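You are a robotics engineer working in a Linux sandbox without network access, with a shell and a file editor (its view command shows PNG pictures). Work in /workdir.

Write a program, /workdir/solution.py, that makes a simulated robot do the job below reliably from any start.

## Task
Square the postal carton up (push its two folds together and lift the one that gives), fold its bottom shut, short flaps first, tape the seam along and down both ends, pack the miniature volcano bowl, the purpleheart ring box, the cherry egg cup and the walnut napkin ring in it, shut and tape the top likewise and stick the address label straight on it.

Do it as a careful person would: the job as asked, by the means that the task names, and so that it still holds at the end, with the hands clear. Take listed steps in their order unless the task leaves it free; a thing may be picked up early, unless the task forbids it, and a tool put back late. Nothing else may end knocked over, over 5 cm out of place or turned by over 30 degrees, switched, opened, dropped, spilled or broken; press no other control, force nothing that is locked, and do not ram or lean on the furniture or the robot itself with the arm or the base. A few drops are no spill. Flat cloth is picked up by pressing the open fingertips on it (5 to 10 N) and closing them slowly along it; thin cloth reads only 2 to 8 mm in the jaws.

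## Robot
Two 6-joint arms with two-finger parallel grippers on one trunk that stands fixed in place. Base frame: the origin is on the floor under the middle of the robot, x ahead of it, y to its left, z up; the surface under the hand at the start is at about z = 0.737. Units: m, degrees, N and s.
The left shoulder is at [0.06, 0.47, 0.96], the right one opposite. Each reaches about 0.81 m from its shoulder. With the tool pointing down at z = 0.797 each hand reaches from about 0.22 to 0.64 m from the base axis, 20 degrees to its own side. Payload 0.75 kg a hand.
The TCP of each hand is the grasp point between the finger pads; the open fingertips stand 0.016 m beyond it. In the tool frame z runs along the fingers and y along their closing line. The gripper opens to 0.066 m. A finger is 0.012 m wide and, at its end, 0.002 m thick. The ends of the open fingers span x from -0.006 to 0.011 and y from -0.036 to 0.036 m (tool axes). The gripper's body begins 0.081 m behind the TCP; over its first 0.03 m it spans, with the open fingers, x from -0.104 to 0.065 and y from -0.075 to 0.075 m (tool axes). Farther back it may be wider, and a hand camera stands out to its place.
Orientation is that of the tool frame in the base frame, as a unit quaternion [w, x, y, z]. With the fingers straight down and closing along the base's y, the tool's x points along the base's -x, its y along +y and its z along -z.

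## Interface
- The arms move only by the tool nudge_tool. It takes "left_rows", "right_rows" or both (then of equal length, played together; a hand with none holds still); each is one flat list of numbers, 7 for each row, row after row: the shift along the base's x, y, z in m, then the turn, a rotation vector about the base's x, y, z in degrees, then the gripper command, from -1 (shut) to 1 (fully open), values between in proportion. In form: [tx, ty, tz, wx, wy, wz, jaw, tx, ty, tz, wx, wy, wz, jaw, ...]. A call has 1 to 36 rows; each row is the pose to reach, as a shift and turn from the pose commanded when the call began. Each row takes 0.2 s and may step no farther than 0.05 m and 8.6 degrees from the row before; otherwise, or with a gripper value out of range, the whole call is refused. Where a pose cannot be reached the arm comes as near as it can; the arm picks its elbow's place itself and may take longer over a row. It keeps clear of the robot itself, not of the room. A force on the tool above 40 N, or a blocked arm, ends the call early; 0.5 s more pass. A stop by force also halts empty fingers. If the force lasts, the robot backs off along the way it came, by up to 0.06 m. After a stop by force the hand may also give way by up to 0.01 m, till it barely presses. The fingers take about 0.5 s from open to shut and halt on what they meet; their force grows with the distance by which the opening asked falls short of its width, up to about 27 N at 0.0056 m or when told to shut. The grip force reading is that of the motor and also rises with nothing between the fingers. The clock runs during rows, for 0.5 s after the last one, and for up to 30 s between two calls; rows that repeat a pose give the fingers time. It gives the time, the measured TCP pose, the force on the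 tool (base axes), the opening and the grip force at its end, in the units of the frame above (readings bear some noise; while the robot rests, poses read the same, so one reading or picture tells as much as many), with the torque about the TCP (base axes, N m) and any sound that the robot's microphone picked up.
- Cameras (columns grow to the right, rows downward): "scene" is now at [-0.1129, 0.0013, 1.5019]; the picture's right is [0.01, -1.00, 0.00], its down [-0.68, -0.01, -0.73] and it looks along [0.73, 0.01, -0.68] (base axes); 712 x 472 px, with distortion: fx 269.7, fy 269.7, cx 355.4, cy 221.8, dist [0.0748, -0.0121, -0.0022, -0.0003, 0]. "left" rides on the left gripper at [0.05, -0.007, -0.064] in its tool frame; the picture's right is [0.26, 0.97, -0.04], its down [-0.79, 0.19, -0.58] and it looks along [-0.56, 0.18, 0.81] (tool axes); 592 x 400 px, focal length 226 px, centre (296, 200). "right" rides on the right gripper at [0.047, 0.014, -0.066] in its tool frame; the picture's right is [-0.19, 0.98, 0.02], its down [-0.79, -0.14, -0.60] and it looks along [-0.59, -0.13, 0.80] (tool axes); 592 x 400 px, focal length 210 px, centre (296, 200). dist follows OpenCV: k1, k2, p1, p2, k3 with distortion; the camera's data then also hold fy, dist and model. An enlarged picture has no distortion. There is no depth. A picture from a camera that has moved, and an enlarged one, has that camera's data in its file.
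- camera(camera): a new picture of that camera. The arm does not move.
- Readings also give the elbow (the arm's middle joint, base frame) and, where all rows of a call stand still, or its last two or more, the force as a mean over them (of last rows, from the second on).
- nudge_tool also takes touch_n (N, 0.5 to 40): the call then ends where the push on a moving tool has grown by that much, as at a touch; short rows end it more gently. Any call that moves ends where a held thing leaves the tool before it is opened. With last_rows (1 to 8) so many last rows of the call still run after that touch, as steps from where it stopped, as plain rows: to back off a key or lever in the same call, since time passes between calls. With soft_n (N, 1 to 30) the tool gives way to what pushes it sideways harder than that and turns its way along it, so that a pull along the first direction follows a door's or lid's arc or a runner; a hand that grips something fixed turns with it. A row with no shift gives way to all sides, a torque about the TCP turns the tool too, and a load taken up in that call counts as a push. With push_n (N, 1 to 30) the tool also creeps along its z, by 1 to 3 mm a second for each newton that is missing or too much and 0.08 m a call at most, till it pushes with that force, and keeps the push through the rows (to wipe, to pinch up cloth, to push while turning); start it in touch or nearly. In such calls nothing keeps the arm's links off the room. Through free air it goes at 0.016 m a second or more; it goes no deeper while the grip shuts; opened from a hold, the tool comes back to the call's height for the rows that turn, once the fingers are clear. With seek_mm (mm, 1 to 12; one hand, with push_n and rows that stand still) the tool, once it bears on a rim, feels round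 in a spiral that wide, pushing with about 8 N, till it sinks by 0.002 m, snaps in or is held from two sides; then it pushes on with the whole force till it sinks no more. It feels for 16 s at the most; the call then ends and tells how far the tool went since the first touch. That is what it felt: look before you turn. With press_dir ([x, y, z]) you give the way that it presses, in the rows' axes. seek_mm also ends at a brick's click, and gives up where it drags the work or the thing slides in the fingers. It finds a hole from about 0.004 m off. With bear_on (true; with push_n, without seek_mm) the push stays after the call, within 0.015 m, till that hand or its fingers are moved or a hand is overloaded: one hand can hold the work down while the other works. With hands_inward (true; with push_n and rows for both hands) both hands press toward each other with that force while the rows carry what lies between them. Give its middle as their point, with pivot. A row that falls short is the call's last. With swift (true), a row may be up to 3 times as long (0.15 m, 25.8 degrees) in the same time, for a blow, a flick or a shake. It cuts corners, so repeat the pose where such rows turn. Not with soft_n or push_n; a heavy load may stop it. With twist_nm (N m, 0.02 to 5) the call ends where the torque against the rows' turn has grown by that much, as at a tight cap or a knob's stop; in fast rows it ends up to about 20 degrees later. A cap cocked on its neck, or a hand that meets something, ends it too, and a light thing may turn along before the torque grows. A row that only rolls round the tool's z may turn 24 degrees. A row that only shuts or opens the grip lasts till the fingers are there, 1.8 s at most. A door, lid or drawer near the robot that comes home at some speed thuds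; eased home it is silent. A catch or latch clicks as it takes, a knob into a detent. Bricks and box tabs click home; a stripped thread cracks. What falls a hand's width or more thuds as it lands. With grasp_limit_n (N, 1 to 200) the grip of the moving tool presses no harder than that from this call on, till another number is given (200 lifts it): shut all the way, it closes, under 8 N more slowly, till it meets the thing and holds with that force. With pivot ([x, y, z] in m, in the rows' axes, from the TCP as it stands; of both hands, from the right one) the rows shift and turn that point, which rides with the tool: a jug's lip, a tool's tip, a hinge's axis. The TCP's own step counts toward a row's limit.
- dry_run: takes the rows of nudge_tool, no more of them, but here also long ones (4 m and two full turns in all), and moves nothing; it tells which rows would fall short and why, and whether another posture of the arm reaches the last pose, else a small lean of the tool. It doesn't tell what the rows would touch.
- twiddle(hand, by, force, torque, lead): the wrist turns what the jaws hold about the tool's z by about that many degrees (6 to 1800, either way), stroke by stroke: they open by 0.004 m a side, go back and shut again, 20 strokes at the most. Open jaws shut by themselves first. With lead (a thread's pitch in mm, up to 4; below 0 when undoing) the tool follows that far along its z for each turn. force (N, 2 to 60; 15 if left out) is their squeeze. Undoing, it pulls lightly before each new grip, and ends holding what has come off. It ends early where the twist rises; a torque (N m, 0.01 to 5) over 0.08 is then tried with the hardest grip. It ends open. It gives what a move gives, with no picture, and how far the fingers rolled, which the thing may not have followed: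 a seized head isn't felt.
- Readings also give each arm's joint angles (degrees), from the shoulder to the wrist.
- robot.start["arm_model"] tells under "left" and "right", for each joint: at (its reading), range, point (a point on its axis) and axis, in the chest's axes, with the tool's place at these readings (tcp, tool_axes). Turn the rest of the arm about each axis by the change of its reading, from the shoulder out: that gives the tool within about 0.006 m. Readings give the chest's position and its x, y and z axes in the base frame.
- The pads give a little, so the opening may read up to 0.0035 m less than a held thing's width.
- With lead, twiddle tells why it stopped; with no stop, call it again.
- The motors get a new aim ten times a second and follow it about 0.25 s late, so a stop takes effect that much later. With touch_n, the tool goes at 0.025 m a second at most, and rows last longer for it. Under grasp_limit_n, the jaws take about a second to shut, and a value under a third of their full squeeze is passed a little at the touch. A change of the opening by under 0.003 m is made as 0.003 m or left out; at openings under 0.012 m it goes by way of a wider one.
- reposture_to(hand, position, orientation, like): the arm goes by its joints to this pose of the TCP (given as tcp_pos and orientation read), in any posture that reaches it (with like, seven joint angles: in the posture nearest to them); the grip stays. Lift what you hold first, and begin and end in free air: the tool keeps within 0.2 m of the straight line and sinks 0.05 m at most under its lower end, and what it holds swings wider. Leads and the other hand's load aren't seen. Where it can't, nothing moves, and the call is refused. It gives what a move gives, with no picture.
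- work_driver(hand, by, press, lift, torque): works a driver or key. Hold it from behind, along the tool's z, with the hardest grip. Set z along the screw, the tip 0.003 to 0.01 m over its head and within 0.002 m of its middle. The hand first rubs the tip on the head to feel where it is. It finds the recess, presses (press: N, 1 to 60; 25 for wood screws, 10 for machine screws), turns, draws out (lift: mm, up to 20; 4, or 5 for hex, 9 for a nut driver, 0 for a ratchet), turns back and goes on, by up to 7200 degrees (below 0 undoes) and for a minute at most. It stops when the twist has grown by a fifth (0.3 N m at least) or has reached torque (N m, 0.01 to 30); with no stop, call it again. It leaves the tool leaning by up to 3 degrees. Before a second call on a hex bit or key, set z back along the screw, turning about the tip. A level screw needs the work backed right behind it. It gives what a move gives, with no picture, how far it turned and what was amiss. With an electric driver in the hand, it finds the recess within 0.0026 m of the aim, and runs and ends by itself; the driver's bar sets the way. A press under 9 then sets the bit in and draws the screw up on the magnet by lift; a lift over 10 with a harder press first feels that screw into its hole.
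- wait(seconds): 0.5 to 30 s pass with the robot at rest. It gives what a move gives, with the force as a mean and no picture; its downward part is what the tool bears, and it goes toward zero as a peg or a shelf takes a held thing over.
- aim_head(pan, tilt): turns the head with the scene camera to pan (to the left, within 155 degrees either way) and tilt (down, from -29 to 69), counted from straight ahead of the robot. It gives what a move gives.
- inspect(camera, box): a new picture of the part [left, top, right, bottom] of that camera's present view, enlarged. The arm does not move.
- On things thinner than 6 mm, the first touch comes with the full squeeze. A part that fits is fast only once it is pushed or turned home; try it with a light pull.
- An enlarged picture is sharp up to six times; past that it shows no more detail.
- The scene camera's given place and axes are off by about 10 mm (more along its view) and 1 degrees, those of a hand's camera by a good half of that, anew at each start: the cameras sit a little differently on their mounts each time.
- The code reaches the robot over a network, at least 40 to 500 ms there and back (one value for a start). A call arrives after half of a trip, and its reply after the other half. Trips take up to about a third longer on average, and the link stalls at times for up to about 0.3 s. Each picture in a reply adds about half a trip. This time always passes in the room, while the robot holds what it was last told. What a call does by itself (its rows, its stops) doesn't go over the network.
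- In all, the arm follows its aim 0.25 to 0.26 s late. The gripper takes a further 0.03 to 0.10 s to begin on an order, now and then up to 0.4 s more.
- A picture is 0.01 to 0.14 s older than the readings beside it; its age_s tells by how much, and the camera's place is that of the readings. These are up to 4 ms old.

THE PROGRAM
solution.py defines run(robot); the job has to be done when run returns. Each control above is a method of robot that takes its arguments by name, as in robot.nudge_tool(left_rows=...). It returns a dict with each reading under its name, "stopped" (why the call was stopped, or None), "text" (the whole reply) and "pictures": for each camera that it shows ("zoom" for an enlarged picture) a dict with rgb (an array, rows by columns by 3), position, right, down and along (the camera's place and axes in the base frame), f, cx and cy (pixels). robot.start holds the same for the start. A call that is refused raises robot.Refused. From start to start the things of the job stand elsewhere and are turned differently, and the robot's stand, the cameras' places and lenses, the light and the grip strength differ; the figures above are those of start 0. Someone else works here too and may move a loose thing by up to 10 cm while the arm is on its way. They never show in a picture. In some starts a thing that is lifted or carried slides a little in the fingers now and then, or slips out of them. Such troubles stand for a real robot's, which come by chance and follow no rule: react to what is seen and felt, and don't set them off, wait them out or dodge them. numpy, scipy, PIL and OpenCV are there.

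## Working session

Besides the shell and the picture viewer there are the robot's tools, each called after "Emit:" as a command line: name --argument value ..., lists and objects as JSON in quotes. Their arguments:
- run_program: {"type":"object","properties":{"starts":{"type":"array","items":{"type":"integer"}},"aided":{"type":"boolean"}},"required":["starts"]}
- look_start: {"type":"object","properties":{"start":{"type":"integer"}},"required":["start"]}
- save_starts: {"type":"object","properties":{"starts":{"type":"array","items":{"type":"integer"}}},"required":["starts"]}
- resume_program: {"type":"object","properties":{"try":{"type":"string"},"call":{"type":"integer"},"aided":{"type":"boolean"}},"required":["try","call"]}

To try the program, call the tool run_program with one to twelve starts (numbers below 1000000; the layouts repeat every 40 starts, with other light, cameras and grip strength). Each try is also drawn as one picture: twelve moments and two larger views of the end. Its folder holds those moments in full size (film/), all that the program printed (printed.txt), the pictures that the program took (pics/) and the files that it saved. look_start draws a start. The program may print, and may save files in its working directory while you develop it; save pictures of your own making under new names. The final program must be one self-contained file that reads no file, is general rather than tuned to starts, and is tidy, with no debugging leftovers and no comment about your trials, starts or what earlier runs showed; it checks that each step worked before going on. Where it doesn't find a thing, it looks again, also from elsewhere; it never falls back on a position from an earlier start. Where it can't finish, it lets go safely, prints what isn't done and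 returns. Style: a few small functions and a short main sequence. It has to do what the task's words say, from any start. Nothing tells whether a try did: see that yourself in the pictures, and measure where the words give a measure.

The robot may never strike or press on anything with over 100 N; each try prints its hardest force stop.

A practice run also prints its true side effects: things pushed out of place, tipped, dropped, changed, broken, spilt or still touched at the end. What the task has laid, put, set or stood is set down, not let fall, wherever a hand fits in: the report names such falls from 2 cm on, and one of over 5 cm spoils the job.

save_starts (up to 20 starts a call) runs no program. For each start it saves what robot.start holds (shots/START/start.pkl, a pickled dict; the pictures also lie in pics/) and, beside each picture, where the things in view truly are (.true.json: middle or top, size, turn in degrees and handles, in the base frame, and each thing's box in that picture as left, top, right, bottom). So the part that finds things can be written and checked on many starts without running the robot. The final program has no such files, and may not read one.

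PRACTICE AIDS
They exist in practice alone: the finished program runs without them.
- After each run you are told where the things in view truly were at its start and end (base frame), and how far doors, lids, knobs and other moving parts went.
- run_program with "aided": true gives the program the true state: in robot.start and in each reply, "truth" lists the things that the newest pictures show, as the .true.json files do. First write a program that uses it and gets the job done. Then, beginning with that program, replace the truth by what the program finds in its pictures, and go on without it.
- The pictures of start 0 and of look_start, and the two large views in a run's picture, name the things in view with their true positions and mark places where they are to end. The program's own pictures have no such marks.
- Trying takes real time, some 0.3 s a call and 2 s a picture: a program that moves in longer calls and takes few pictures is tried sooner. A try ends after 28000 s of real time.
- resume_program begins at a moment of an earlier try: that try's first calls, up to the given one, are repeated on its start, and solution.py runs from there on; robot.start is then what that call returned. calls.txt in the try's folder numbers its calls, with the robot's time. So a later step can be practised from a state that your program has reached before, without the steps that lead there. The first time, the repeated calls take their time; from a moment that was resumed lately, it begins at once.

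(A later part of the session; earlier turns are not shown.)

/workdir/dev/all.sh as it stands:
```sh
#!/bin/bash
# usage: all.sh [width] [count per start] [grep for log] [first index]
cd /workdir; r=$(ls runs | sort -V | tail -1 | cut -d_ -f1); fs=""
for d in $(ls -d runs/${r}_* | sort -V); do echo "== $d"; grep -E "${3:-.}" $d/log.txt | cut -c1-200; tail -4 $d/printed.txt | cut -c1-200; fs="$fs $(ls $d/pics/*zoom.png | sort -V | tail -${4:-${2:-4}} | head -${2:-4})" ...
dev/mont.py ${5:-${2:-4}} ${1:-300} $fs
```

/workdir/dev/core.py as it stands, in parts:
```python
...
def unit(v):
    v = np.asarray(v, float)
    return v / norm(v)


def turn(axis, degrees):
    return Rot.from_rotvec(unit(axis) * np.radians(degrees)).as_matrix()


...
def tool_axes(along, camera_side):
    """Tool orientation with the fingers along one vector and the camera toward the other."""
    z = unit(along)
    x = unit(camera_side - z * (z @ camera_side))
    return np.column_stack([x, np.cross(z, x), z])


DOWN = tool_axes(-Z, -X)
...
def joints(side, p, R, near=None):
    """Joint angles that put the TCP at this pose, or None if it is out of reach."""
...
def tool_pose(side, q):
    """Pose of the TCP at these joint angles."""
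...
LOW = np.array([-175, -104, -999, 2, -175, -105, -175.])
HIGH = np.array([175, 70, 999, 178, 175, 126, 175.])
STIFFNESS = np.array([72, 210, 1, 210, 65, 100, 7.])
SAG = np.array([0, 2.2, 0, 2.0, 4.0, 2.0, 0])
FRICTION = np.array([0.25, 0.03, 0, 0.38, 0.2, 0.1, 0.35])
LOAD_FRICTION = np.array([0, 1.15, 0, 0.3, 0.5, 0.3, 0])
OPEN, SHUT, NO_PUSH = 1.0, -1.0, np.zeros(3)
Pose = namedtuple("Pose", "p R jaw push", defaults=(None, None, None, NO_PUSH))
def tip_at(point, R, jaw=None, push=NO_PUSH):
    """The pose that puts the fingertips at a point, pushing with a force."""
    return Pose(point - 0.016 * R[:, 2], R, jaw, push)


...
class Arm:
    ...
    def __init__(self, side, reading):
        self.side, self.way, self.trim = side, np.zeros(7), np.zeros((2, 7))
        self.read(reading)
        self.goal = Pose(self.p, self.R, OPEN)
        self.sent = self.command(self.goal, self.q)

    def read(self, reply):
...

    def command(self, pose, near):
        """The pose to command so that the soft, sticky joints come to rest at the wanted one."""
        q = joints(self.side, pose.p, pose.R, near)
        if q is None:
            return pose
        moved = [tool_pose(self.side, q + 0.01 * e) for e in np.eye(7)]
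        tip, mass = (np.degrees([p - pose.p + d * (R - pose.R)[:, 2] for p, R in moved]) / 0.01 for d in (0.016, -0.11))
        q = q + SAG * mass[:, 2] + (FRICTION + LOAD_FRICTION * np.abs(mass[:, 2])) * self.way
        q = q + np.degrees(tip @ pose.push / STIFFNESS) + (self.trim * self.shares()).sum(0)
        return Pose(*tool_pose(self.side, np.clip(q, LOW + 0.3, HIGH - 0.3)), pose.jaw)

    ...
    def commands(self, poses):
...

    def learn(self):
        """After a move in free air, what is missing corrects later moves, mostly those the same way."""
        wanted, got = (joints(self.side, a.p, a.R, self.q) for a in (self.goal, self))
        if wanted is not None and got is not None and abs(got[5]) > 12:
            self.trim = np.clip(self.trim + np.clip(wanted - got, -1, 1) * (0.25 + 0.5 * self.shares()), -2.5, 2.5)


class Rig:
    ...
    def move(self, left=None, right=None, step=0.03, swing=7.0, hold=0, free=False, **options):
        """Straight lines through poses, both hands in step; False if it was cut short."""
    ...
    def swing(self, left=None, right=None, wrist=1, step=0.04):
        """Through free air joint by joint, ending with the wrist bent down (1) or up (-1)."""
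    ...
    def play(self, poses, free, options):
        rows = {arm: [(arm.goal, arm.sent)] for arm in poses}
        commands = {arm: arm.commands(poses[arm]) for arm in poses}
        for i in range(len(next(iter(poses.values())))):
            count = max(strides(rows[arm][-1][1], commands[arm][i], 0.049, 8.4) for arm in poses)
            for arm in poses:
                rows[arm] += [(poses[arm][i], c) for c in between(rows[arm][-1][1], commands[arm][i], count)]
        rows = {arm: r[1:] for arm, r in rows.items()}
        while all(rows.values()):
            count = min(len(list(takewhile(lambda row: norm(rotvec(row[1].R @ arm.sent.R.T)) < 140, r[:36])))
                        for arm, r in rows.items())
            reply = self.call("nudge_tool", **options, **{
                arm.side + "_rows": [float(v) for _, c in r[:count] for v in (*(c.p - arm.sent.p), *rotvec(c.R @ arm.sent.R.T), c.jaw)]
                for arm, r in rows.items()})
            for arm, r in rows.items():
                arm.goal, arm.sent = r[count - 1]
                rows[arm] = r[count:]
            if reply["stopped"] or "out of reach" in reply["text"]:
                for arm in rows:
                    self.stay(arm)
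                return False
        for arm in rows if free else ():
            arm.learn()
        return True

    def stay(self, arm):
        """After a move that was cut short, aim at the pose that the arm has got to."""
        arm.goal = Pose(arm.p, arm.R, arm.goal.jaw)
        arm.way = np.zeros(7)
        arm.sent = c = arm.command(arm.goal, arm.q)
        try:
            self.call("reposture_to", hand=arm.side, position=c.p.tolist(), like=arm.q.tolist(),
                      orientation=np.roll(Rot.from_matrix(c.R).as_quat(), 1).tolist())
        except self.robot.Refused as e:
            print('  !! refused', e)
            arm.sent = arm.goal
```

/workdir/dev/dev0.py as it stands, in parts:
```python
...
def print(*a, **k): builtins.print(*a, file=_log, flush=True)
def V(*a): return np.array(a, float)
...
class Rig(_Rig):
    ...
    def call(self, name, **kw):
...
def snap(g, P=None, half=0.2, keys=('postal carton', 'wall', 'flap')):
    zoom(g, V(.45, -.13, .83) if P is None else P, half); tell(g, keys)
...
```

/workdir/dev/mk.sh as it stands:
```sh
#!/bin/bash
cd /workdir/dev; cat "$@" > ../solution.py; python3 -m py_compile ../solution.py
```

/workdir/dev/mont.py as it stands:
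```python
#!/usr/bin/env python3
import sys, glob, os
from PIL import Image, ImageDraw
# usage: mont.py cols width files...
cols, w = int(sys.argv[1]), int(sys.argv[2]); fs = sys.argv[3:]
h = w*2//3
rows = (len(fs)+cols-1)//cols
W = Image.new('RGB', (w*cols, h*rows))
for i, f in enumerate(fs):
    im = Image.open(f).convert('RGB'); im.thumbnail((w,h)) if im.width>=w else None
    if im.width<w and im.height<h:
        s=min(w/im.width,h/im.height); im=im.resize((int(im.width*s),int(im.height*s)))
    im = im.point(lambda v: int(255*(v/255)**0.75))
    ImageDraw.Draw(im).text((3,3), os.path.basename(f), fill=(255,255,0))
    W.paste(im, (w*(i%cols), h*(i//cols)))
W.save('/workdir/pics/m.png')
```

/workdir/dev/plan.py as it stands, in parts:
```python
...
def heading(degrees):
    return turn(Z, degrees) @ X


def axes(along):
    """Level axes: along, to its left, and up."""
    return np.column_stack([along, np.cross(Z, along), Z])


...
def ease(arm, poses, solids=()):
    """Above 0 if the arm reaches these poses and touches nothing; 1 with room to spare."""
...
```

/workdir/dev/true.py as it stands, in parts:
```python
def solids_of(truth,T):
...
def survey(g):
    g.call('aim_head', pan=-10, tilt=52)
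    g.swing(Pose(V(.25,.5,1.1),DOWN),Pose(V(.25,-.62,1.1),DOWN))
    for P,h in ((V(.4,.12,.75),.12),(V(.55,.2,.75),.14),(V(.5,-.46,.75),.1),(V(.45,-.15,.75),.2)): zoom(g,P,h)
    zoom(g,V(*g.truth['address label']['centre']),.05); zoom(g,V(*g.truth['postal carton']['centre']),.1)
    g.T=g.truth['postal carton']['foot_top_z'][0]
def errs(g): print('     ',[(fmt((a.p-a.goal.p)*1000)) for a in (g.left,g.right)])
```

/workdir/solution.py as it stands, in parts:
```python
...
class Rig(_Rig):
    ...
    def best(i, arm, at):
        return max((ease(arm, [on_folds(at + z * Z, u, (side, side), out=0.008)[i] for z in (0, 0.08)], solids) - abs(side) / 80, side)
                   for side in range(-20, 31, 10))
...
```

View /workdir/pics/m.png

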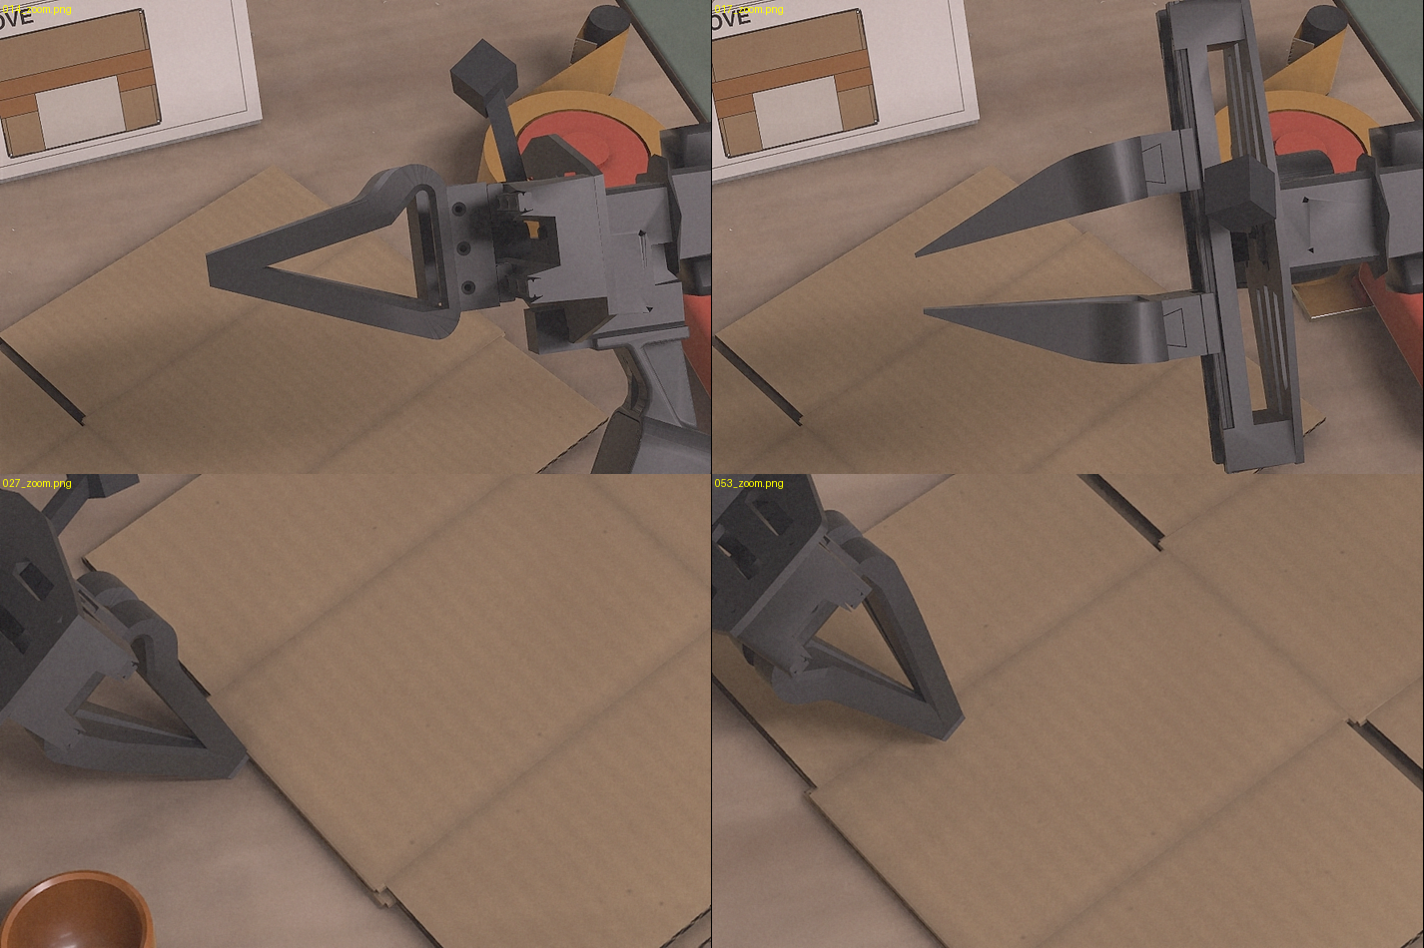

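```bash
cd /workdir/dev
python3 - <<'E'
s=open('core.py').read()
old=s[s.index("    def command(self, pose, near):"):s.index("    def learn(self):")]
new='''    def command(self, pose):
        """The pose to command next so that the soft, sticky joints come to rest at the wanted one."""
        q = joints(self.side, pose.p, pose.R, self.last)
        if q is None:
            return pose
        moved = [tool_pose(self.side, q + 0.01 * e) for e in np.eye(7)]
        tip, mass = (np.degrees([p - pose.p + d * (R - pose.R)[:, 2] for p, R in moved]) / 0.01 for d in (0.016, -0.11))
        strain = np.degrees(tip @ pose.push / STIFFNESS)
        self.way, self.last = np.clip(self.way + (q + 0.2 * strain - self.last) / 0.15, -1, 1), q + 0.2 * strain
        q = q + strain + SAG * mass[:, 2] + (FRICTION + LOAD_FRICTION * np.abs(mass[:, 2])) * self.way
        return Pose(*tool_pose(self.side, np.clip(q + (self.trim * self.shares()).sum(0), LOW + 0.3, HIGH - 0.3)), pose.jaw)

    def shares(self):
        return np.array([1 + self.way, 1 - self.way]) / 2

    def rest(self, jaw):
        """Aim at the pose that the arm is in."""
        self.goal, self.way, self.last = Pose(self.p, self.R, jaw), np.zeros(7), joints(self.side, self.p, self.R, self.q)
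        self.last = self.q if self.last is None else self.last
        self.sent = self.command(self.goal)

'''
s=s.replace(old,new)
s=s.replace('''        self.side, self.way, self.trim = side, np.zeros(7), np.zeros((2, 7))
        self.read(reading)
        self.goal = Pose(self.p, self.R, OPEN)
        self.sent = self.command(self.goal, self.q)
''','''        self.side, self.trim = side, np.zeros((2, 7))
        self.read(reading)
        self.rest(OPEN)
''')
s=s.replace("commands = {arm: arm.commands(poses[arm]) for arm in poses}","commands = {arm: [arm.command(pose) for pose in poses[arm]] for arm in poses}")
s=s.replace('''        arm.goal = Pose(arm.p, arm.R, arm.goal.jaw)
        arm.way = np.zeros(7)
        arm.sent = c = arm.command(arm.goal, arm.q)
''','''        arm.rest(arm.goal.jaw)
        c = arm.sent
''')
open('core.py','w').write(s)
E
cat > steps.py <<'E'


LONG, SHORT, WALL, FLAP, BOARD = 0.21, 0.15, 0.101, 0.075, 0.004
BENCH, SEAM, LYING = np.array([0.40, -0.125, 0]), -20, np.array([0.395, -0.155, 0])
Tube = namedtuple("Tube", "centre yaw angle")


def both(g, pairs, **options):
    return g.move(*map(list, zip(*pairs)), **options)


def bearing(v):
    return np.degrees(np.arctan2(v[1], v[0]))


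def slope(u, degrees):
    """The direction that rises from a level one by so many degrees."""
    return np.cos(np.radians(degrees)) * u + np.sin(np.radians(degrees)) * Z


def on_folds(tube, grip, force=0.0, out=0.0, up=0.0, down=(0, 0), lean=36):
    """The left fingertips on the table at the left fold, the sides of the right fingers at the right one."""
    u, v, _ = axes(heading(tube.yaw)).T
    (left_shift, left_side), (right_shift, right_side) = grip
    left = tube.centre - LONG / 2 * u + left_shift * v
    right = tube.centre + LONG / 2 * u + SHORT * slope(u, tube.angle) + right_shift * v
    way = unit(right - left)
    return (tip_at(left - (0.002 + out) * u + (0.002 + up) * Z, turn(v, -lean) @ turn(u, left_side) @ tool_axes(-Z, -v),
                   SHUT, 0.75 * force * way * [1, 1, 0] - down[0] * Z),
            tip_at(right + (0.01 + out) * u + (up - 0.006) * Z, turn(u, right_side) @ tool_axes(-Z, u), 0.1, -force * way - down[1] * Z))


def fold_grip(g, tube, solids):
    """Where along its fold, and with what lean aside, each hand fits in best."""
    def score(i, arm, choice):
        poses = [on_folds(tube, (choice, choice), out=out, up=up)[i] for out, up in ((0, 0), (0.012, 0), (0.012, 0.08))]
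        return ease(arm, poses, solids) - 10 * abs(choice[0]) - abs(choice[1]) / 80
    r = (max(product(np.linspace(-0.03, 0.03, 5), range(-20, 31, 10)), key=lambda choice: score(0, g.left, choice)),
            max(product(np.linspace(-0.03, 0.03, 5), (0,)), key=lambda choice: score(1, g.right, choice)))
    print('grip', r, score(0, g.left, r[0]), score(1, g.right, r[1]))
    return r


def open_up(g, tube, solids):
    """Push the folds together, lift the right one as it gives, and bring the carton to the middle."""
    grip = fold_grip(g, tube, solids)
    g.swing(*on_folds(tube, grip, out=0.008, up=0.08))
    both(g, [on_folds(tube, grip, out=0.008, up=0.025)], free=True)
    both(g, [on_folds(tube, grip, out=0.008, up=0.003, down=(7, 3)), on_folds(tube, grip, up=0.002, down=(7, 2))], step=0.008)
    both(g, [on_folds(tube._replace(angle=angle), grip, force, down=(4 + force / 2, 0))
             for angle, force in ((2, 7), (9, 14), (12, 21), (18, 18), (30, 12)) if angle >= tube.angle], step=0.008)
    errs(g); look(g)
    both(g, [on_folds(tube._replace(angle=angle), grip, force, down=(3, 0), lean=lean)
             for angle, force, lean in ((42, 7, 36), (55, 5, 30), (68, 5, 25))], step=0.012)
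    end = Tube(LYING + tube.centre[2] * Z, -90, 85)
    both(g, [on_folds(Tube(tube.centre + t * (end.centre - tube.centre), tube.yaw + t * (end.yaw - tube.yaw), 68),
                      np.array(grip) * [1, 1 - t], 5, down=(1, 0), lean=25) for t in (0.5, 1)], step=0.012)
    grip = np.array(grip) * [1, 0]
    both(g, [on_folds(end, grip, 6, down=(4, 0))], step=0.012, hold=15)
    both(g, [on_folds(end._replace(angle=angle), grip) for angle in (65, 45)]
         + [on_folds(end._replace(angle=45), grip, out=0.015, up=up) for up in (0, 0.09)], step=0.015)


def on_ends(tube, angle, force=0.0, out=0.0, up=0.0):
    """Open fingers low on the left wall and high on the right one; past square, the left wall rises."""
    u = heading(tube.yaw)
    foot = tube.centre + LONG / 2 * u + (BOARD + up) * Z
    wall, outward = slope(u, min(angle, 90)), slope(u, min(angle, 90) - 90)
    left = foot + LONG * slope(-u, max(angle - 90, 0)) + 0.028 * wall - (0.008 + out) * outward
    right = foot + SHORT * wall - 0.018 * Z + (np.interp(angle, (90, 100), (0.014, 0.009)) + out) * u
    way = unit(right - left)
    return (tip_at(left, tool_axes(slope(u, -45), -u), OPEN, force * way),
            tip_at(right, tool_axes(slope(-u, np.interp(angle, (90, 100), (-90, -55))), u), OPEN, -force * way))


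def overbend(g, tube):
    """Bend the walls well past square, so that they spring back to it."""
    g.swing(*on_ends(tube, tube.angle, out=0.015, up=0.06))
    both(g, [on_ends(tube, tube.angle, out=0.015)], free=True)
    bend = [on_ends(tube, angle, np.interp(angle, (50, 137), (4, 9))) for angle in (tube.angle, 75, 90, 100, 112, 125, 137) if angle >= tube.angle]
    both(g, bend, step=0.01, swing=5)
    g.call("wait", seconds=12)
    errs(g); look(g)
    both(g, [on_ends(tube, angle, force) for angle, force in ((120, 6), (105, 4), (95, 3), (90, 0))]
         + [on_ends(tube, 88, out=0.03)], step=0.012, swing=5)


def on_walls(centre, M, half, leans, force=0.0, out=0.0, cameras=(1, 1)):
    """Open fingers on two opposite walls; M holds the squeeze's way, the fingers' line and what is across both."""
    return [tip_at(centre - s * (half + out) * M[:, 0], turn(M[:, 1], s * lean) @ tool_axes(s * M[:, 0], camera * M[:, 2]), OPEN, s * force * M[:, 0])
            for s, lean, camera in zip((1, -1), leans, cameras)]


def stand_up(g, tube):
    """Stand the squared carton on its top flaps at the bench place."""
    u = heading(tube.yaw)
    start, end = tube.centre + SHORT / 2 * slope(u, tube.angle) + BOARD * Z, BENCH + (tube.centre[2] + FLAP + WALL / 2) * Z

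    def hands(t, up=0.0, force=0.0, out=0.0):
        M = axes(heading(tube.yaw + t * t * (SEAM - tube.yaw))) @ turn(X, -90 * min(1, 1.4 * t))
        return on_walls(start + t * (end - start) + up * Z - 0.012 * M[:, 1], M, 0.113,
                        (45 + 12 * t * t, 45 - 95 * t), force, out, (-1, -1))
    both(g, [hands(0, out=0.025)], free=True)
    both(g, [hands(0), hands(0, 0, 3.5)], step=0.008)
    both(g, [hands(0, 0.04, 3.5)] + [hands(t, np.interp(t, (0, 0.3, 1), (0.06, 0.075, 0.015)), 3.5) for t in np.linspace(0.125, 1, 8)]
         + [hands(1, -0.003, 3.5)], step=0.012, swing=5)
    errs(g); look(g)
    both(g, [hands(1, out=0.025)], step=0.008)
    both(g, [hands(1, 0.16, out=0.03)])
E
cat >> true.py <<'E'
def look(g,keys=('postal','left wall')): snap(g,V(.42,-.15,.85),.19,keys)
def see_tube(g,expect):
    look(g)
    if type(g.robot).__name__=='Mock' and expect: return Tube(LYING+g.T*Z,-90,expect)
    t=g.truth['postal carton']; w=max((g.truth[k] for k in('left wall','right wall','back wall') if k in g.truth),key=lambda w:w['n'])
    r=Tube(V(*t['centre'][:2],g.T),t['yaw'],180-w['now'] if 'back' in w['name'] else w['now'])
    assert r.angle>expect-15,r
    return r
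E
cat > e4.py <<'E'
def run(robot):
    g=Rig(robot); g.verbose=False; survey(g); S=solids_of(g.truth,g.T)
    g.swing(Pose(V(.4,.1,.95),DOWN),Pose(V(.4,-.3,.95),DOWN))
    open_up(g,see_tube(g,0),S.values())
    overbend(g,see_tube(g,48))
    stand_up(g,see_tube(g,86)); look(g)
E
./mk.sh core.py plan.py dev0.py true.py steps.py e4.py; for s in 1 3 5 8 11; do python3 mock.py $s; grep grip /tmp/log.txt; done
```

```text
mock done
grip ((np.float64(-0.03), 0), (np.float64(0.015), 0)) -0.19870205532356627 -1.4676716996416603
mock done
grip ((np.float64(-0.03), 30), (np.float64(0.015), 0)) 0.32499999999999996 0.85
mock done
grip ((np.float64(-0.015), -10), (np.float64(0.0), 0)) 0.6118111830958887 -1.7330580589799611
mock done
grip ((np.float64(0.0), -20), (np.float64(0.0), 0)) 0.41950161830955557 0.3151326524076785
mock done
grip ((np.float64(0.0), 30), (np.float64(-0.015), 0)) -0.12001936979181643 0.85
```

```bash
cd /workdir/dev; python3 - <<'E'
s=open('steps.py').read()
old=s[s.index("    def score(i, arm, choice):"):s.index("def open_up")]
new='''    def options(i, arm, sides):
        for choice in product(np.linspace(-0.075, 0.075, 11), sides):
            poses = [on_folds(tube, (choice, choice), out=out, up=up)[i] for out, up in ((0, 0), (0.008, 0), (0.008, 0.08))]
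            yield min(ease(arm, poses, solids), 0.7) - 5 * abs(choice[0]) - abs(choice[1]) / 80, choice
    left, right = max(product(options(0, g.left, range(-20, 31, 10)), options(1, g.right, (0,))),
                      key=lambda pair: pair[0][0] + pair[1][0] - 60 * (pair[0][1][0] - pair[1][1][0]) ** 2)
    print('grip', np.round([left[0], *left[1], right[0], *right[1]], 3))
    return left[1], right[1]


'''
s=s.replace(old,new).replace("tool_axes(-Z, u), 0.1,","tool_axes(-Z, u), -0.5,")
open('steps.py','w').write(s)
E
./mk.sh core.py plan.py dev0.py true.py steps.py e4.py; for s in 1 2 3 5 6 7 8 11 13; do python3 mock.py $s|grep -v done; echo $s $(grep grip /tmp/log.txt); done
```

```text
1 grip [0.4 0.06 0. 0.361 0.06 0. ]
2 grip [ 0.4 0.06 0. 0.625 -0.015 0. ]
3 grip [ 0.175 -0.03 30. 0.7 0. 0. ]
5 grip [ 0.425 -0.03 -10. 0.112 -0.075 0. ]
6 grip [-0.413 -0.045 10. 0.475 -0.045 0. ]
  !! limit 18 left 1 sing 51 46 69 0 36 20 58 38
7 grip [0.109 0.075 0. 0.55 0.03 0. ]
8 grip [ 0.45 0. -20. 0.409 0. 0. ]
11 grip [-0.021 -0.015 20. 0.7 0. 0. ]
13 grip [0.475 0.045 0. 0.7 0. 0. ]
```

```bash
cd /workdir; ls runs | sort -V | tail -3; tail -8 solution.py
```

```text
043_start11
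044_start8
044_start11
    both(g, [hands(1, out=0.025)], step=0.008)
    both(g, [hands(1, 0.16, out=0.03)])
def run(robot):
    g=Rig(robot); g.verbose=False; survey(g); S=solids_of(g.truth,g.T)
    g.swing(Pose(V(.4,.1,.95),DOWN),Pose(V(.4,-.3,.95),DOWN))
    open_up(g,see_tube(g,0),S.values())
    overbend(g,see_tube(g,48))
    stand_up(g,see_tube(g,86)); look(g)
```

Emit:
run_program --starts '[1,8,11]' --aided true

```text
start 1: the program crashed; ended at 38 s after 25 calls; force stops 2, the hardest at 43 N; side effects: none; picture: runs/045_start1/film.png
truly, at the start (base frame, m): postal carton middle [0.474, -0.067, 0.744], turned -71.0 degrees; miniature volcano bowl middle [0.301, 0.241, 0.752], turned -43.0 degrees; postal carton inside top [0.432, -0.081, 0.821], turned -71.0 degrees; purpleheart ring box middle [0.323, 0.156, 0.764], turned -64.0 degrees; cherry egg cup middle [0.391, 0.23, 0.762], turned -84.0 degrees; walnut napkin ring middle [0.425, 0.111, 0.758], turned -93.0 degrees; address label middle [0.564, 0.174, 0.818], turned -98.0 degrees; postal carton left bottom flap middle [0.384, -0.066, 0.751], turned to 0.0 degrees (shut 90.0, open 0.0); postal carton front bottom flap middle [0.39, -0.096, 0.744], turned to 0.0 degrees (shut 90.0, open 0.0); postal carton left wall middle [0.464, -0.038, 0.751], turned to 2.0 degrees (shut 90.0, open 0.0); postal carton back bottom flap middle [0.44, -0.237, 0.753], turned to 0.0 degrees (shut 90.0, open 0.0); jaw screw middle [0.352, 0.354, 0.776], turned 170.0 degrees; jaw screw middle [0.397, 0.346, 0.776], turned 170.0 degrees; postal carton back wall middle [0.523, -0.208, 0.753], turned to 178.0 degrees (shut 90.0, open 0.0); postal carton left top flap middle [0.544, -0.01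, 0.751], turned to 0.0 degrees (shut 90.0, open 0.0); red hex key middle [0.541, 0.32, 0.799], turned -100.0 degrees
truly, at the end (base frame, m): postal carton middle [0.453, -0.113, 0.744], turned -55.0 degrees; miniature volcano bowl middle [0.301, 0.241, 0.752], turned -43.0 degrees; postal carton inside top [0.417, -0.138, 0.821], turned -55.0 degrees; purpleheart ring box middle [0.323, 0.156, 0.764], turned -64.0 degrees; cherry egg cup middle [0.391, 0.23, 0.762], turned -84.0 degrees; walnut napkin ring middle [0.425, 0.111, 0.758], turned -93.0 degrees; address label middle [0.564, 0.174, 0.818], turned -98.0 degrees; postal carton left wall middle [0.436, -0.088, 0.751], turned to 2.0 degrees (shut 90.0, open 0.0); postal carton left bottom flap middle [0.366, -0.137, 0.751], turned to 0.2 degrees (shut 90.0, open 0.0); postal carton front bottom flap middle [0.38, -0.164, 0.744], turned to 0.0 degrees (shut 90.0, open 0.0); postal carton left top flap middle [0.505, -0.039, 0.751], turned to 0.1 degrees (shut 90.0, open 0.0); postal carton front top flap middle [0.526, -0.062, 0.744], turned to 0.0 degrees (shut 90.0, open 0.0); postal carton back bottom flap middle [0.467, -0.286, 0.753], turned to 0.2 degrees (shut 90.0, open 0.0); red tape gun middle [0.513, -0.444, 0.771], turned -33.0 degrees; postal carton back wall middle [0.539, -0.235, 0.753], turned to 178.0 degrees (shut 90.0, open 0.0); label feeder middle [0.589, 0.171, 0.78], turned -98.0 degrees
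truly, parts that move: postal carton left bottom flap turns from 90 (shut) to 0 (open) degrees: 0 at the start, 0 to 0.2 on the way, 0.2 at the end; postal carton front bottom flap turns from 90 (shut) to 0 (open) degrees: 0 at the start, 0 to 0 on the way, 0 at the end; postal carton left wall turns from 90 (shut) to 0 (open) degrees: 2 at the start, 2 to 2 on the way, 2 at the end; postal carton back bottom flap turns from 90 (shut) to 0 (open) degrees: 0 at the start, 0 to 0.2 on the way, 0.2 at the end; postal carton back wall turns from 90 (shut) to 0 (open) degrees: 178 at the start, 178 to 178 on the way, 178 at the end; postal carton left top flap turns from 90 (shut) to 0 (open) degrees: 0 at the start, 0 to 0.1 on the way, 0.1 at the end; postal carton right bottom flap turns from 90 (shut) to 0 (open) degrees: -0 at the start, -0 to 0.2 on the way, 0.1 at the end; postal carton back top flap turns from 90 (shut) to 0 (open) degrees: 0 at the start, 0 to 0.3 on the way, 0.3 at the end
Traceback (most recent call last):
  File "solution.py", line 518, in run
    overbend(g,see_tube(g,48))
               ~~~~~~~~^^^^^^
  File "solution.py", line 402, in see_tube
    assert r.angle>expect-15,r
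           ^^^^^^^^^^^^^^^^^
AssertionError: Tube(centre=array([ 0.453, -0.113,  0.742]), yaw=-55.0, angle=2.0)

start 8: the program crashed; ended at 42 s after 25 calls; force stops 2, the hardest at 40 N; side effects: none; picture: runs/045_start8/film.png
truly, at the start (base frame, m): postal carton middle [0.426, -0.071, 0.74], turned -60.0 degrees; miniature volcano bowl middle [0.369, 0.163, 0.749], turned -44.0 degrees; postal carton inside top [0.388, -0.093, 0.817], turned -60.0 degrees; purpleheart ring box middle [0.399, 0.245, 0.758], turned -89.0 degrees; cherry egg cup middle [0.306, 0.091, 0.758], turned -13.0 degrees; walnut napkin ring middle [0.281, 0.194, 0.754], turned 80.0 degrees; address label middle [0.526, 0.18, 0.814], turned -66.0 degrees; red hex key middle [0.493, 0.303, 0.796], turned -98.0 degrees; jaw screw middle [0.44, 0.311, 0.773], turned 172.0 degrees; jaw screw middle [0.394, 0.318, 0.773], turned 172.0 degrees; jaw screw middle [0.349, 0.325, 0.773], turned 172.0 degrees; label feeder middle [0.55, 0.191, 0.776], turned -66.0 degrees; screw rack middle [0.394, 0.318, 0.757], turned -98.0 degrees; jaw screw middle [0.303, 0.331, 0.773], turned 172.0 degrees; postal carton left bottom flap middle [0.338, -0.088, 0.747], turned to 0.0 degrees (shut 90.0, open 0.0); postal carton front bottom flap middle [0.35, -0.116, 0.74], turned to 0.0 degrees (shut 90.0, open 0.0)
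truly, at the end (base frame, m): postal carton middle [0.407, -0.033, 0.74], turned -59.0 degrees; miniature volcano bowl middle [0.369, 0.163, 0.749], turned -44.0 degrees; postal carton inside top [0.368, -0.056, 0.817], turned -59.0 degrees; purpleheart ring box middle [0.399, 0.245, 0.758], turned -89.0 degrees; cherry egg cup middle [0.306, 0.091, 0.758], turned -13.0 degrees; walnut napkin ring middle [0.281, 0.194, 0.754], turned 80.0 degrees; address label middle [0.526, 0.18, 0.814], turned -66.0 degrees; postal carton left wall middle [0.391, -0.007, 0.747], turned to 2.0 degrees (shut 90.0, open 0.0); postal carton left top flap middle [0.464, 0.036, 0.747], turned to 0.0 degrees (shut 90.0, open 0.0); postal carton front top flap middle [0.483, 0.013, 0.74], turned to 0.0 degrees (shut 90.0, open 0.0); postal carton left bottom flap middle [0.318, -0.051, 0.747], turned to 0.0 degrees (shut 90.0, open 0.0); postal carton front bottom flap middle [0.33, -0.078, 0.74], turned to 0.0 degrees (shut 90.0, open 0.0); postal carton back wall middle [0.483, -0.162, 0.749], turned to 178.0 degrees (shut 90.0, open 0.0); postal carton back top flap middle [0.56, -0.116, 0.749], turned to 0.0 degrees (shut 90.0, open 0.0); postal carton back bottom flap middle [0.407, -0.207, 0.749], turned to 0.0 degrees (shut 90.0, open 0.0); red tape gun middle [0.559, -0.393, 0.768], turned 4.0 degrees
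truly, parts that move: postal carton left bottom flap turns from 90 (shut) to 0 (open) degrees: 0 at the start, 0 to 0 on the way, 0 at the end; postal carton front bottom flap turns from 90 (shut) to 0 (open) degrees: 0 at the start, 0 to 0 on the way, 0 at the end; postal carton back bottom flap turns from 90 (shut) to 0 (open) degrees: 0 at the start, 0 to 0 on the way, 0 at the end; postal carton back wall turns from 90 (shut) to 0 (open) degrees: 178 at the start, 178 to 178 on the way, 178 at the end; postal carton left top flap turns from 90 (shut) to 0 (open) degrees: 0 at the start, 0 to 0 on the way, 0 at the end; postal carton left wall turns from 90 (shut) to 0 (open) degrees: 2 at the start, 2 to 2 on the way, 2 at the end; postal carton front top flap turns from 90 (shut) to 0 (open) degrees: 0 at the start, 0 to 0 on the way, 0 at the end; postal carton back top flap turns from 90 (shut) to 0 (open) degrees: 0 at the start, 0 to 0 on the way, 0 at the end
Traceback (most recent call last):
  File "solution.py", line 518, in run
    overbend(g,see_tube(g,48))
               ~~~~~~~~^^^^^^
  File "solution.py", line 402, in see_tube
    assert r.angle>expect-15,r
           ^^^^^^^^^^^^^^^^^
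AssertionError: Tube(centre=array([ 0.407, -0.033,  0.739]), yaw=-59.0, angle=2.0)

start 11: the program crashed; ended at 39 s after 27 calls; force stops 3, the hardest at 47 N; side effects: none; picture: runs/045_start11/film.png
truly, at the start (base frame, m): miniature volcano bowl middle [0.407, 0.194, 0.75], turned -32.0 degrees; postal carton inside top [0.457, -0.085, 0.818], turned -111.0 degrees; purpleheart ring box middle [0.321, -0.002, 0.759], turned 169.0 degrees; cherry egg cup middle [0.407, 0.093, 0.759], turned -57.0 degrees; walnut napkin ring middle [0.47, 0.09, 0.755], turned -8.0 degrees; address label middle [0.586, 0.148, 0.815], turned -89.0 degrees; postal carton back bottom flap middle [0.363, -0.21, 0.751], turned to 0.0 degrees (shut 90.0, open 0.0); postal carton back wall middle [0.446, -0.241, 0.751], turned to 178.0 degrees (shut 90.0, open 0.0); postal carton front bottom flap middle [0.416, -0.07, 0.742], turned to 0.0 degrees (shut 90.0, open 0.0); postal carton left bottom flap middle [0.43, -0.043, 0.748], turned to 0.0 degrees (shut 90.0, open 0.0); jaw screw middle [0.384, 0.27, 0.774], turned -166.0 degrees; postal carton left wall middle [0.509, -0.073, 0.748], turned to 2.0 degrees (shut 90.0, open 0.0); postal carton back top flap middle [0.529, -0.272, 0.751], turned to 0.0 degrees (shut 90.0, open 0.0); postal carton front top flap middle [0.582, -0.132, 0.742], turned to 0.0 degrees (shut 90.0, open 0.0); postal carton left top flap middle [0.589, -0.102, 0.748], turned to 0.0 degrees (shut 90.0, open 0.0); screw rack middle [0.473, 0.292, 0.758], turned -76.0 degrees
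truly, at the end (base frame, m): postal carton middle [0.426, -0.114, 0.742], turned -95.0 degrees; miniature volcano bowl middle [0.407, 0.194, 0.75], turned -32.0 degrees; postal carton inside top [0.382, -0.11, 0.818], turned -95.0 degrees; purpleheart ring box middle [0.29, 0.005, 0.759], turned 158.0 degrees; cherry egg cup middle [0.407, 0.097, 0.759], turned -57.0 degrees; walnut napkin ring middle [0.47, 0.09, 0.755], turned -8.0 degrees; address label middle [0.586, 0.148, 0.815], turned -89.0 degrees; postal carton left bottom flap middle [0.344, -0.076, 0.748], turned to 0.3 degrees (shut 90.0, open 0.0); postal carton left wall middle [0.429, -0.084, 0.748], turned to 2.0 degrees (shut 90.0, open 0.0); postal carton front bottom flap middle [0.338, -0.106, 0.742], turned to 0.0 degrees (shut 90.0, open 0.0); postal carton left top flap middle [0.513, -0.092, 0.748], turned to 0.0 degrees (shut 90.0, open 0.0); postal carton front top flap middle [0.514, -0.123, 0.742], turned to 0.0 degrees (shut 90.0, open 0.0); postal carton right wall middle [0.409, -0.294, 0.744], turned to 2.0 degrees (shut 90.0, open 0.0); postal carton back wall middle [0.412, -0.263, 0.751], turned to 178.0 degrees (shut 90.0, open 0.0); postal carton right bottom flap middle [0.324, -0.285, 0.744], turned to -0.0 degrees (shut 90.0, open 0.0); postal carton right top flap middle [0.493, -0.301, 0.744], turned to -0.0 degrees (shut 90.0, open 0.0)
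truly, parts that move: postal carton back bottom flap turns from 90 (shut) to 0 (open) degrees: 0 at the start, 0 to 0 on the way, 0 at the end; postal carton back wall turns from 90 (shut) to 0 (open) degrees: 178 at the start, 178 to 178 on the way, 178 at the end; postal carton front bottom flap turns from 90 (shut) to 0 (open) degrees: 0 at the start, 0 to 0 on the way, 0 at the end; postal carton left bottom flap turns from 90 (shut) to 0 (open) degrees: 0 at the start, 0 to 0.3 on the way, 0.3 at the end; postal carton left wall turns from 90 (shut) to 0 (open) degrees: 2 at the start, 2 to 2 on the way, 2 at the end; postal carton back top flap turns from 90 (shut) to 0 (open) degrees: 0 at the start, 0 to 0 on the way, 0 at the end; postal carton front top flap turns from 90 (shut) to 0 (open) degrees: 0 at the start, 0 to 0 on the way, 0 at the end; postal carton left top flap turns from 90 (shut) to 0 (open) degrees: 0 at the start, 0 to 0 on the way, 0 at the end
Traceback (most recent call last):
  File "solution.py", line 518, in run
    overbend(g,see_tube(g,48))
               ~~~~~~~~^^^^^^
  File "solution.py", line 402, in see_tube
    assert r.angle>expect-15,r
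           ^^^^^^^^^^^^^^^^^
AssertionError: Tube(centre=array([ 0.426, -0.114,  0.74 ]), yaw=-95.0, angle=2.0)
```

```bash
cd /workdir/dev; ./all.sh 260 6 | sed 's/postal carton//'
```

```text
== runs/045_start1
  T 11 lw:2  [0.474, -0.067, 0.744] yaw -71.0 tilt 0
grip [  0.35   -0.045 -10.      0.7     0.      0.   ]
  ! 14 ['stopped in row 5 (left hand): the force on the tool passed its limit at 43 N (the readings are from after the stop); the commanded pose is now the measured one']
  ! 17 ['stopped in row 7 (left hand): the force on the tool passed its limit at 42 N (the readings are from after the stop); the commanded pose is now the measured one']
      ['-0 0 0', '0 0 -0']
  T 20 lw:2  [0.464, -0.065, 0.744] yaw -70.0 tilt 0
  T 25 lw:2  [0.453, -0.113, 0.744] yaw -55.0 tilt 0
  File "solution.py", line 402, in see_tube
    assert r.angle>expect-15,r
           ^^^^^^^^^^^^^^^^^
AssertionError: Tube(centre=array([ 0.453, -0.113,  0.742]), yaw=-55.0, angle=2.0)
== runs/045_start8
  T 11 lw:2  [0.426, -0.071, 0.74] yaw -60.0 tilt 0
grip [  0.45   0.   -20.     0.7    0.     0.  ]
  ! 14 ['stopped in row 5 (left hand): the force on the tool passed its limit at 40 N (the readings are from after the stop); the commanded pose is now the measured one']
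  ! 17 ['stopped in row 6 (left hand): the force on the tool passed its limit at 40 N (the readings are from after the stop); the commanded pose is now the measured one']
      ['0 -0 0', '-1 0 0']
  T 20 lw:2  [0.402, -0.039, 0.74] yaw -58.0 tilt 0
  T 25 lw:2  [0.407, -0.033, 0.74] yaw -59.0 tilt 0
  File "solution.py", line 402, in see_tube
    assert r.angle>expect-15,r
           ^^^^^^^^^^^^^^^^^
AssertionError: Tube(centre=array([ 0.407, -0.033,  0.739]), yaw=-59.0, angle=2.0)
== runs/045_start11
  T 11  [0.499, -0.101, 0.742] yaw -111.0 tilt 0
grip [ 0.45  0.   20.    0.7   0.    0.  ]
  ! 14 ['stopped in row 3 (left hand): the force on the tool passed its limit at 47 N (the readings are from after the stop); the commanded pose is now the measured one']
  ! 17 ['stopped in row 6 (left hand): the force on the tool passed its limit at 42 N (the readings are from after the stop); the commanded pose is now the measured one']
      ['0 -0 0', '-0 -0 0']
  T 20 lw:2  [0.499, -0.101, 0.742] yaw -111.0 tilt 0
  ! 21 ['stopped in row 7 (left hand): the force on the tool passed its limit at 40 N (the readings are from after the stop); the commanded pose is now the measured one']
  T 27 lw:2  [0.426, -0.114, 0.742] yaw -95.0 tilt 0
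  File "solution.py", line 402, in see_tube
    assert r.angle>expect-15,r
           ^^^^^^^^^^^^^^^^^
AssertionError: Tube(centre=array([ 0.426, -0.114,  0.74 ]), yaw=-95.0, angle=2.0)
```

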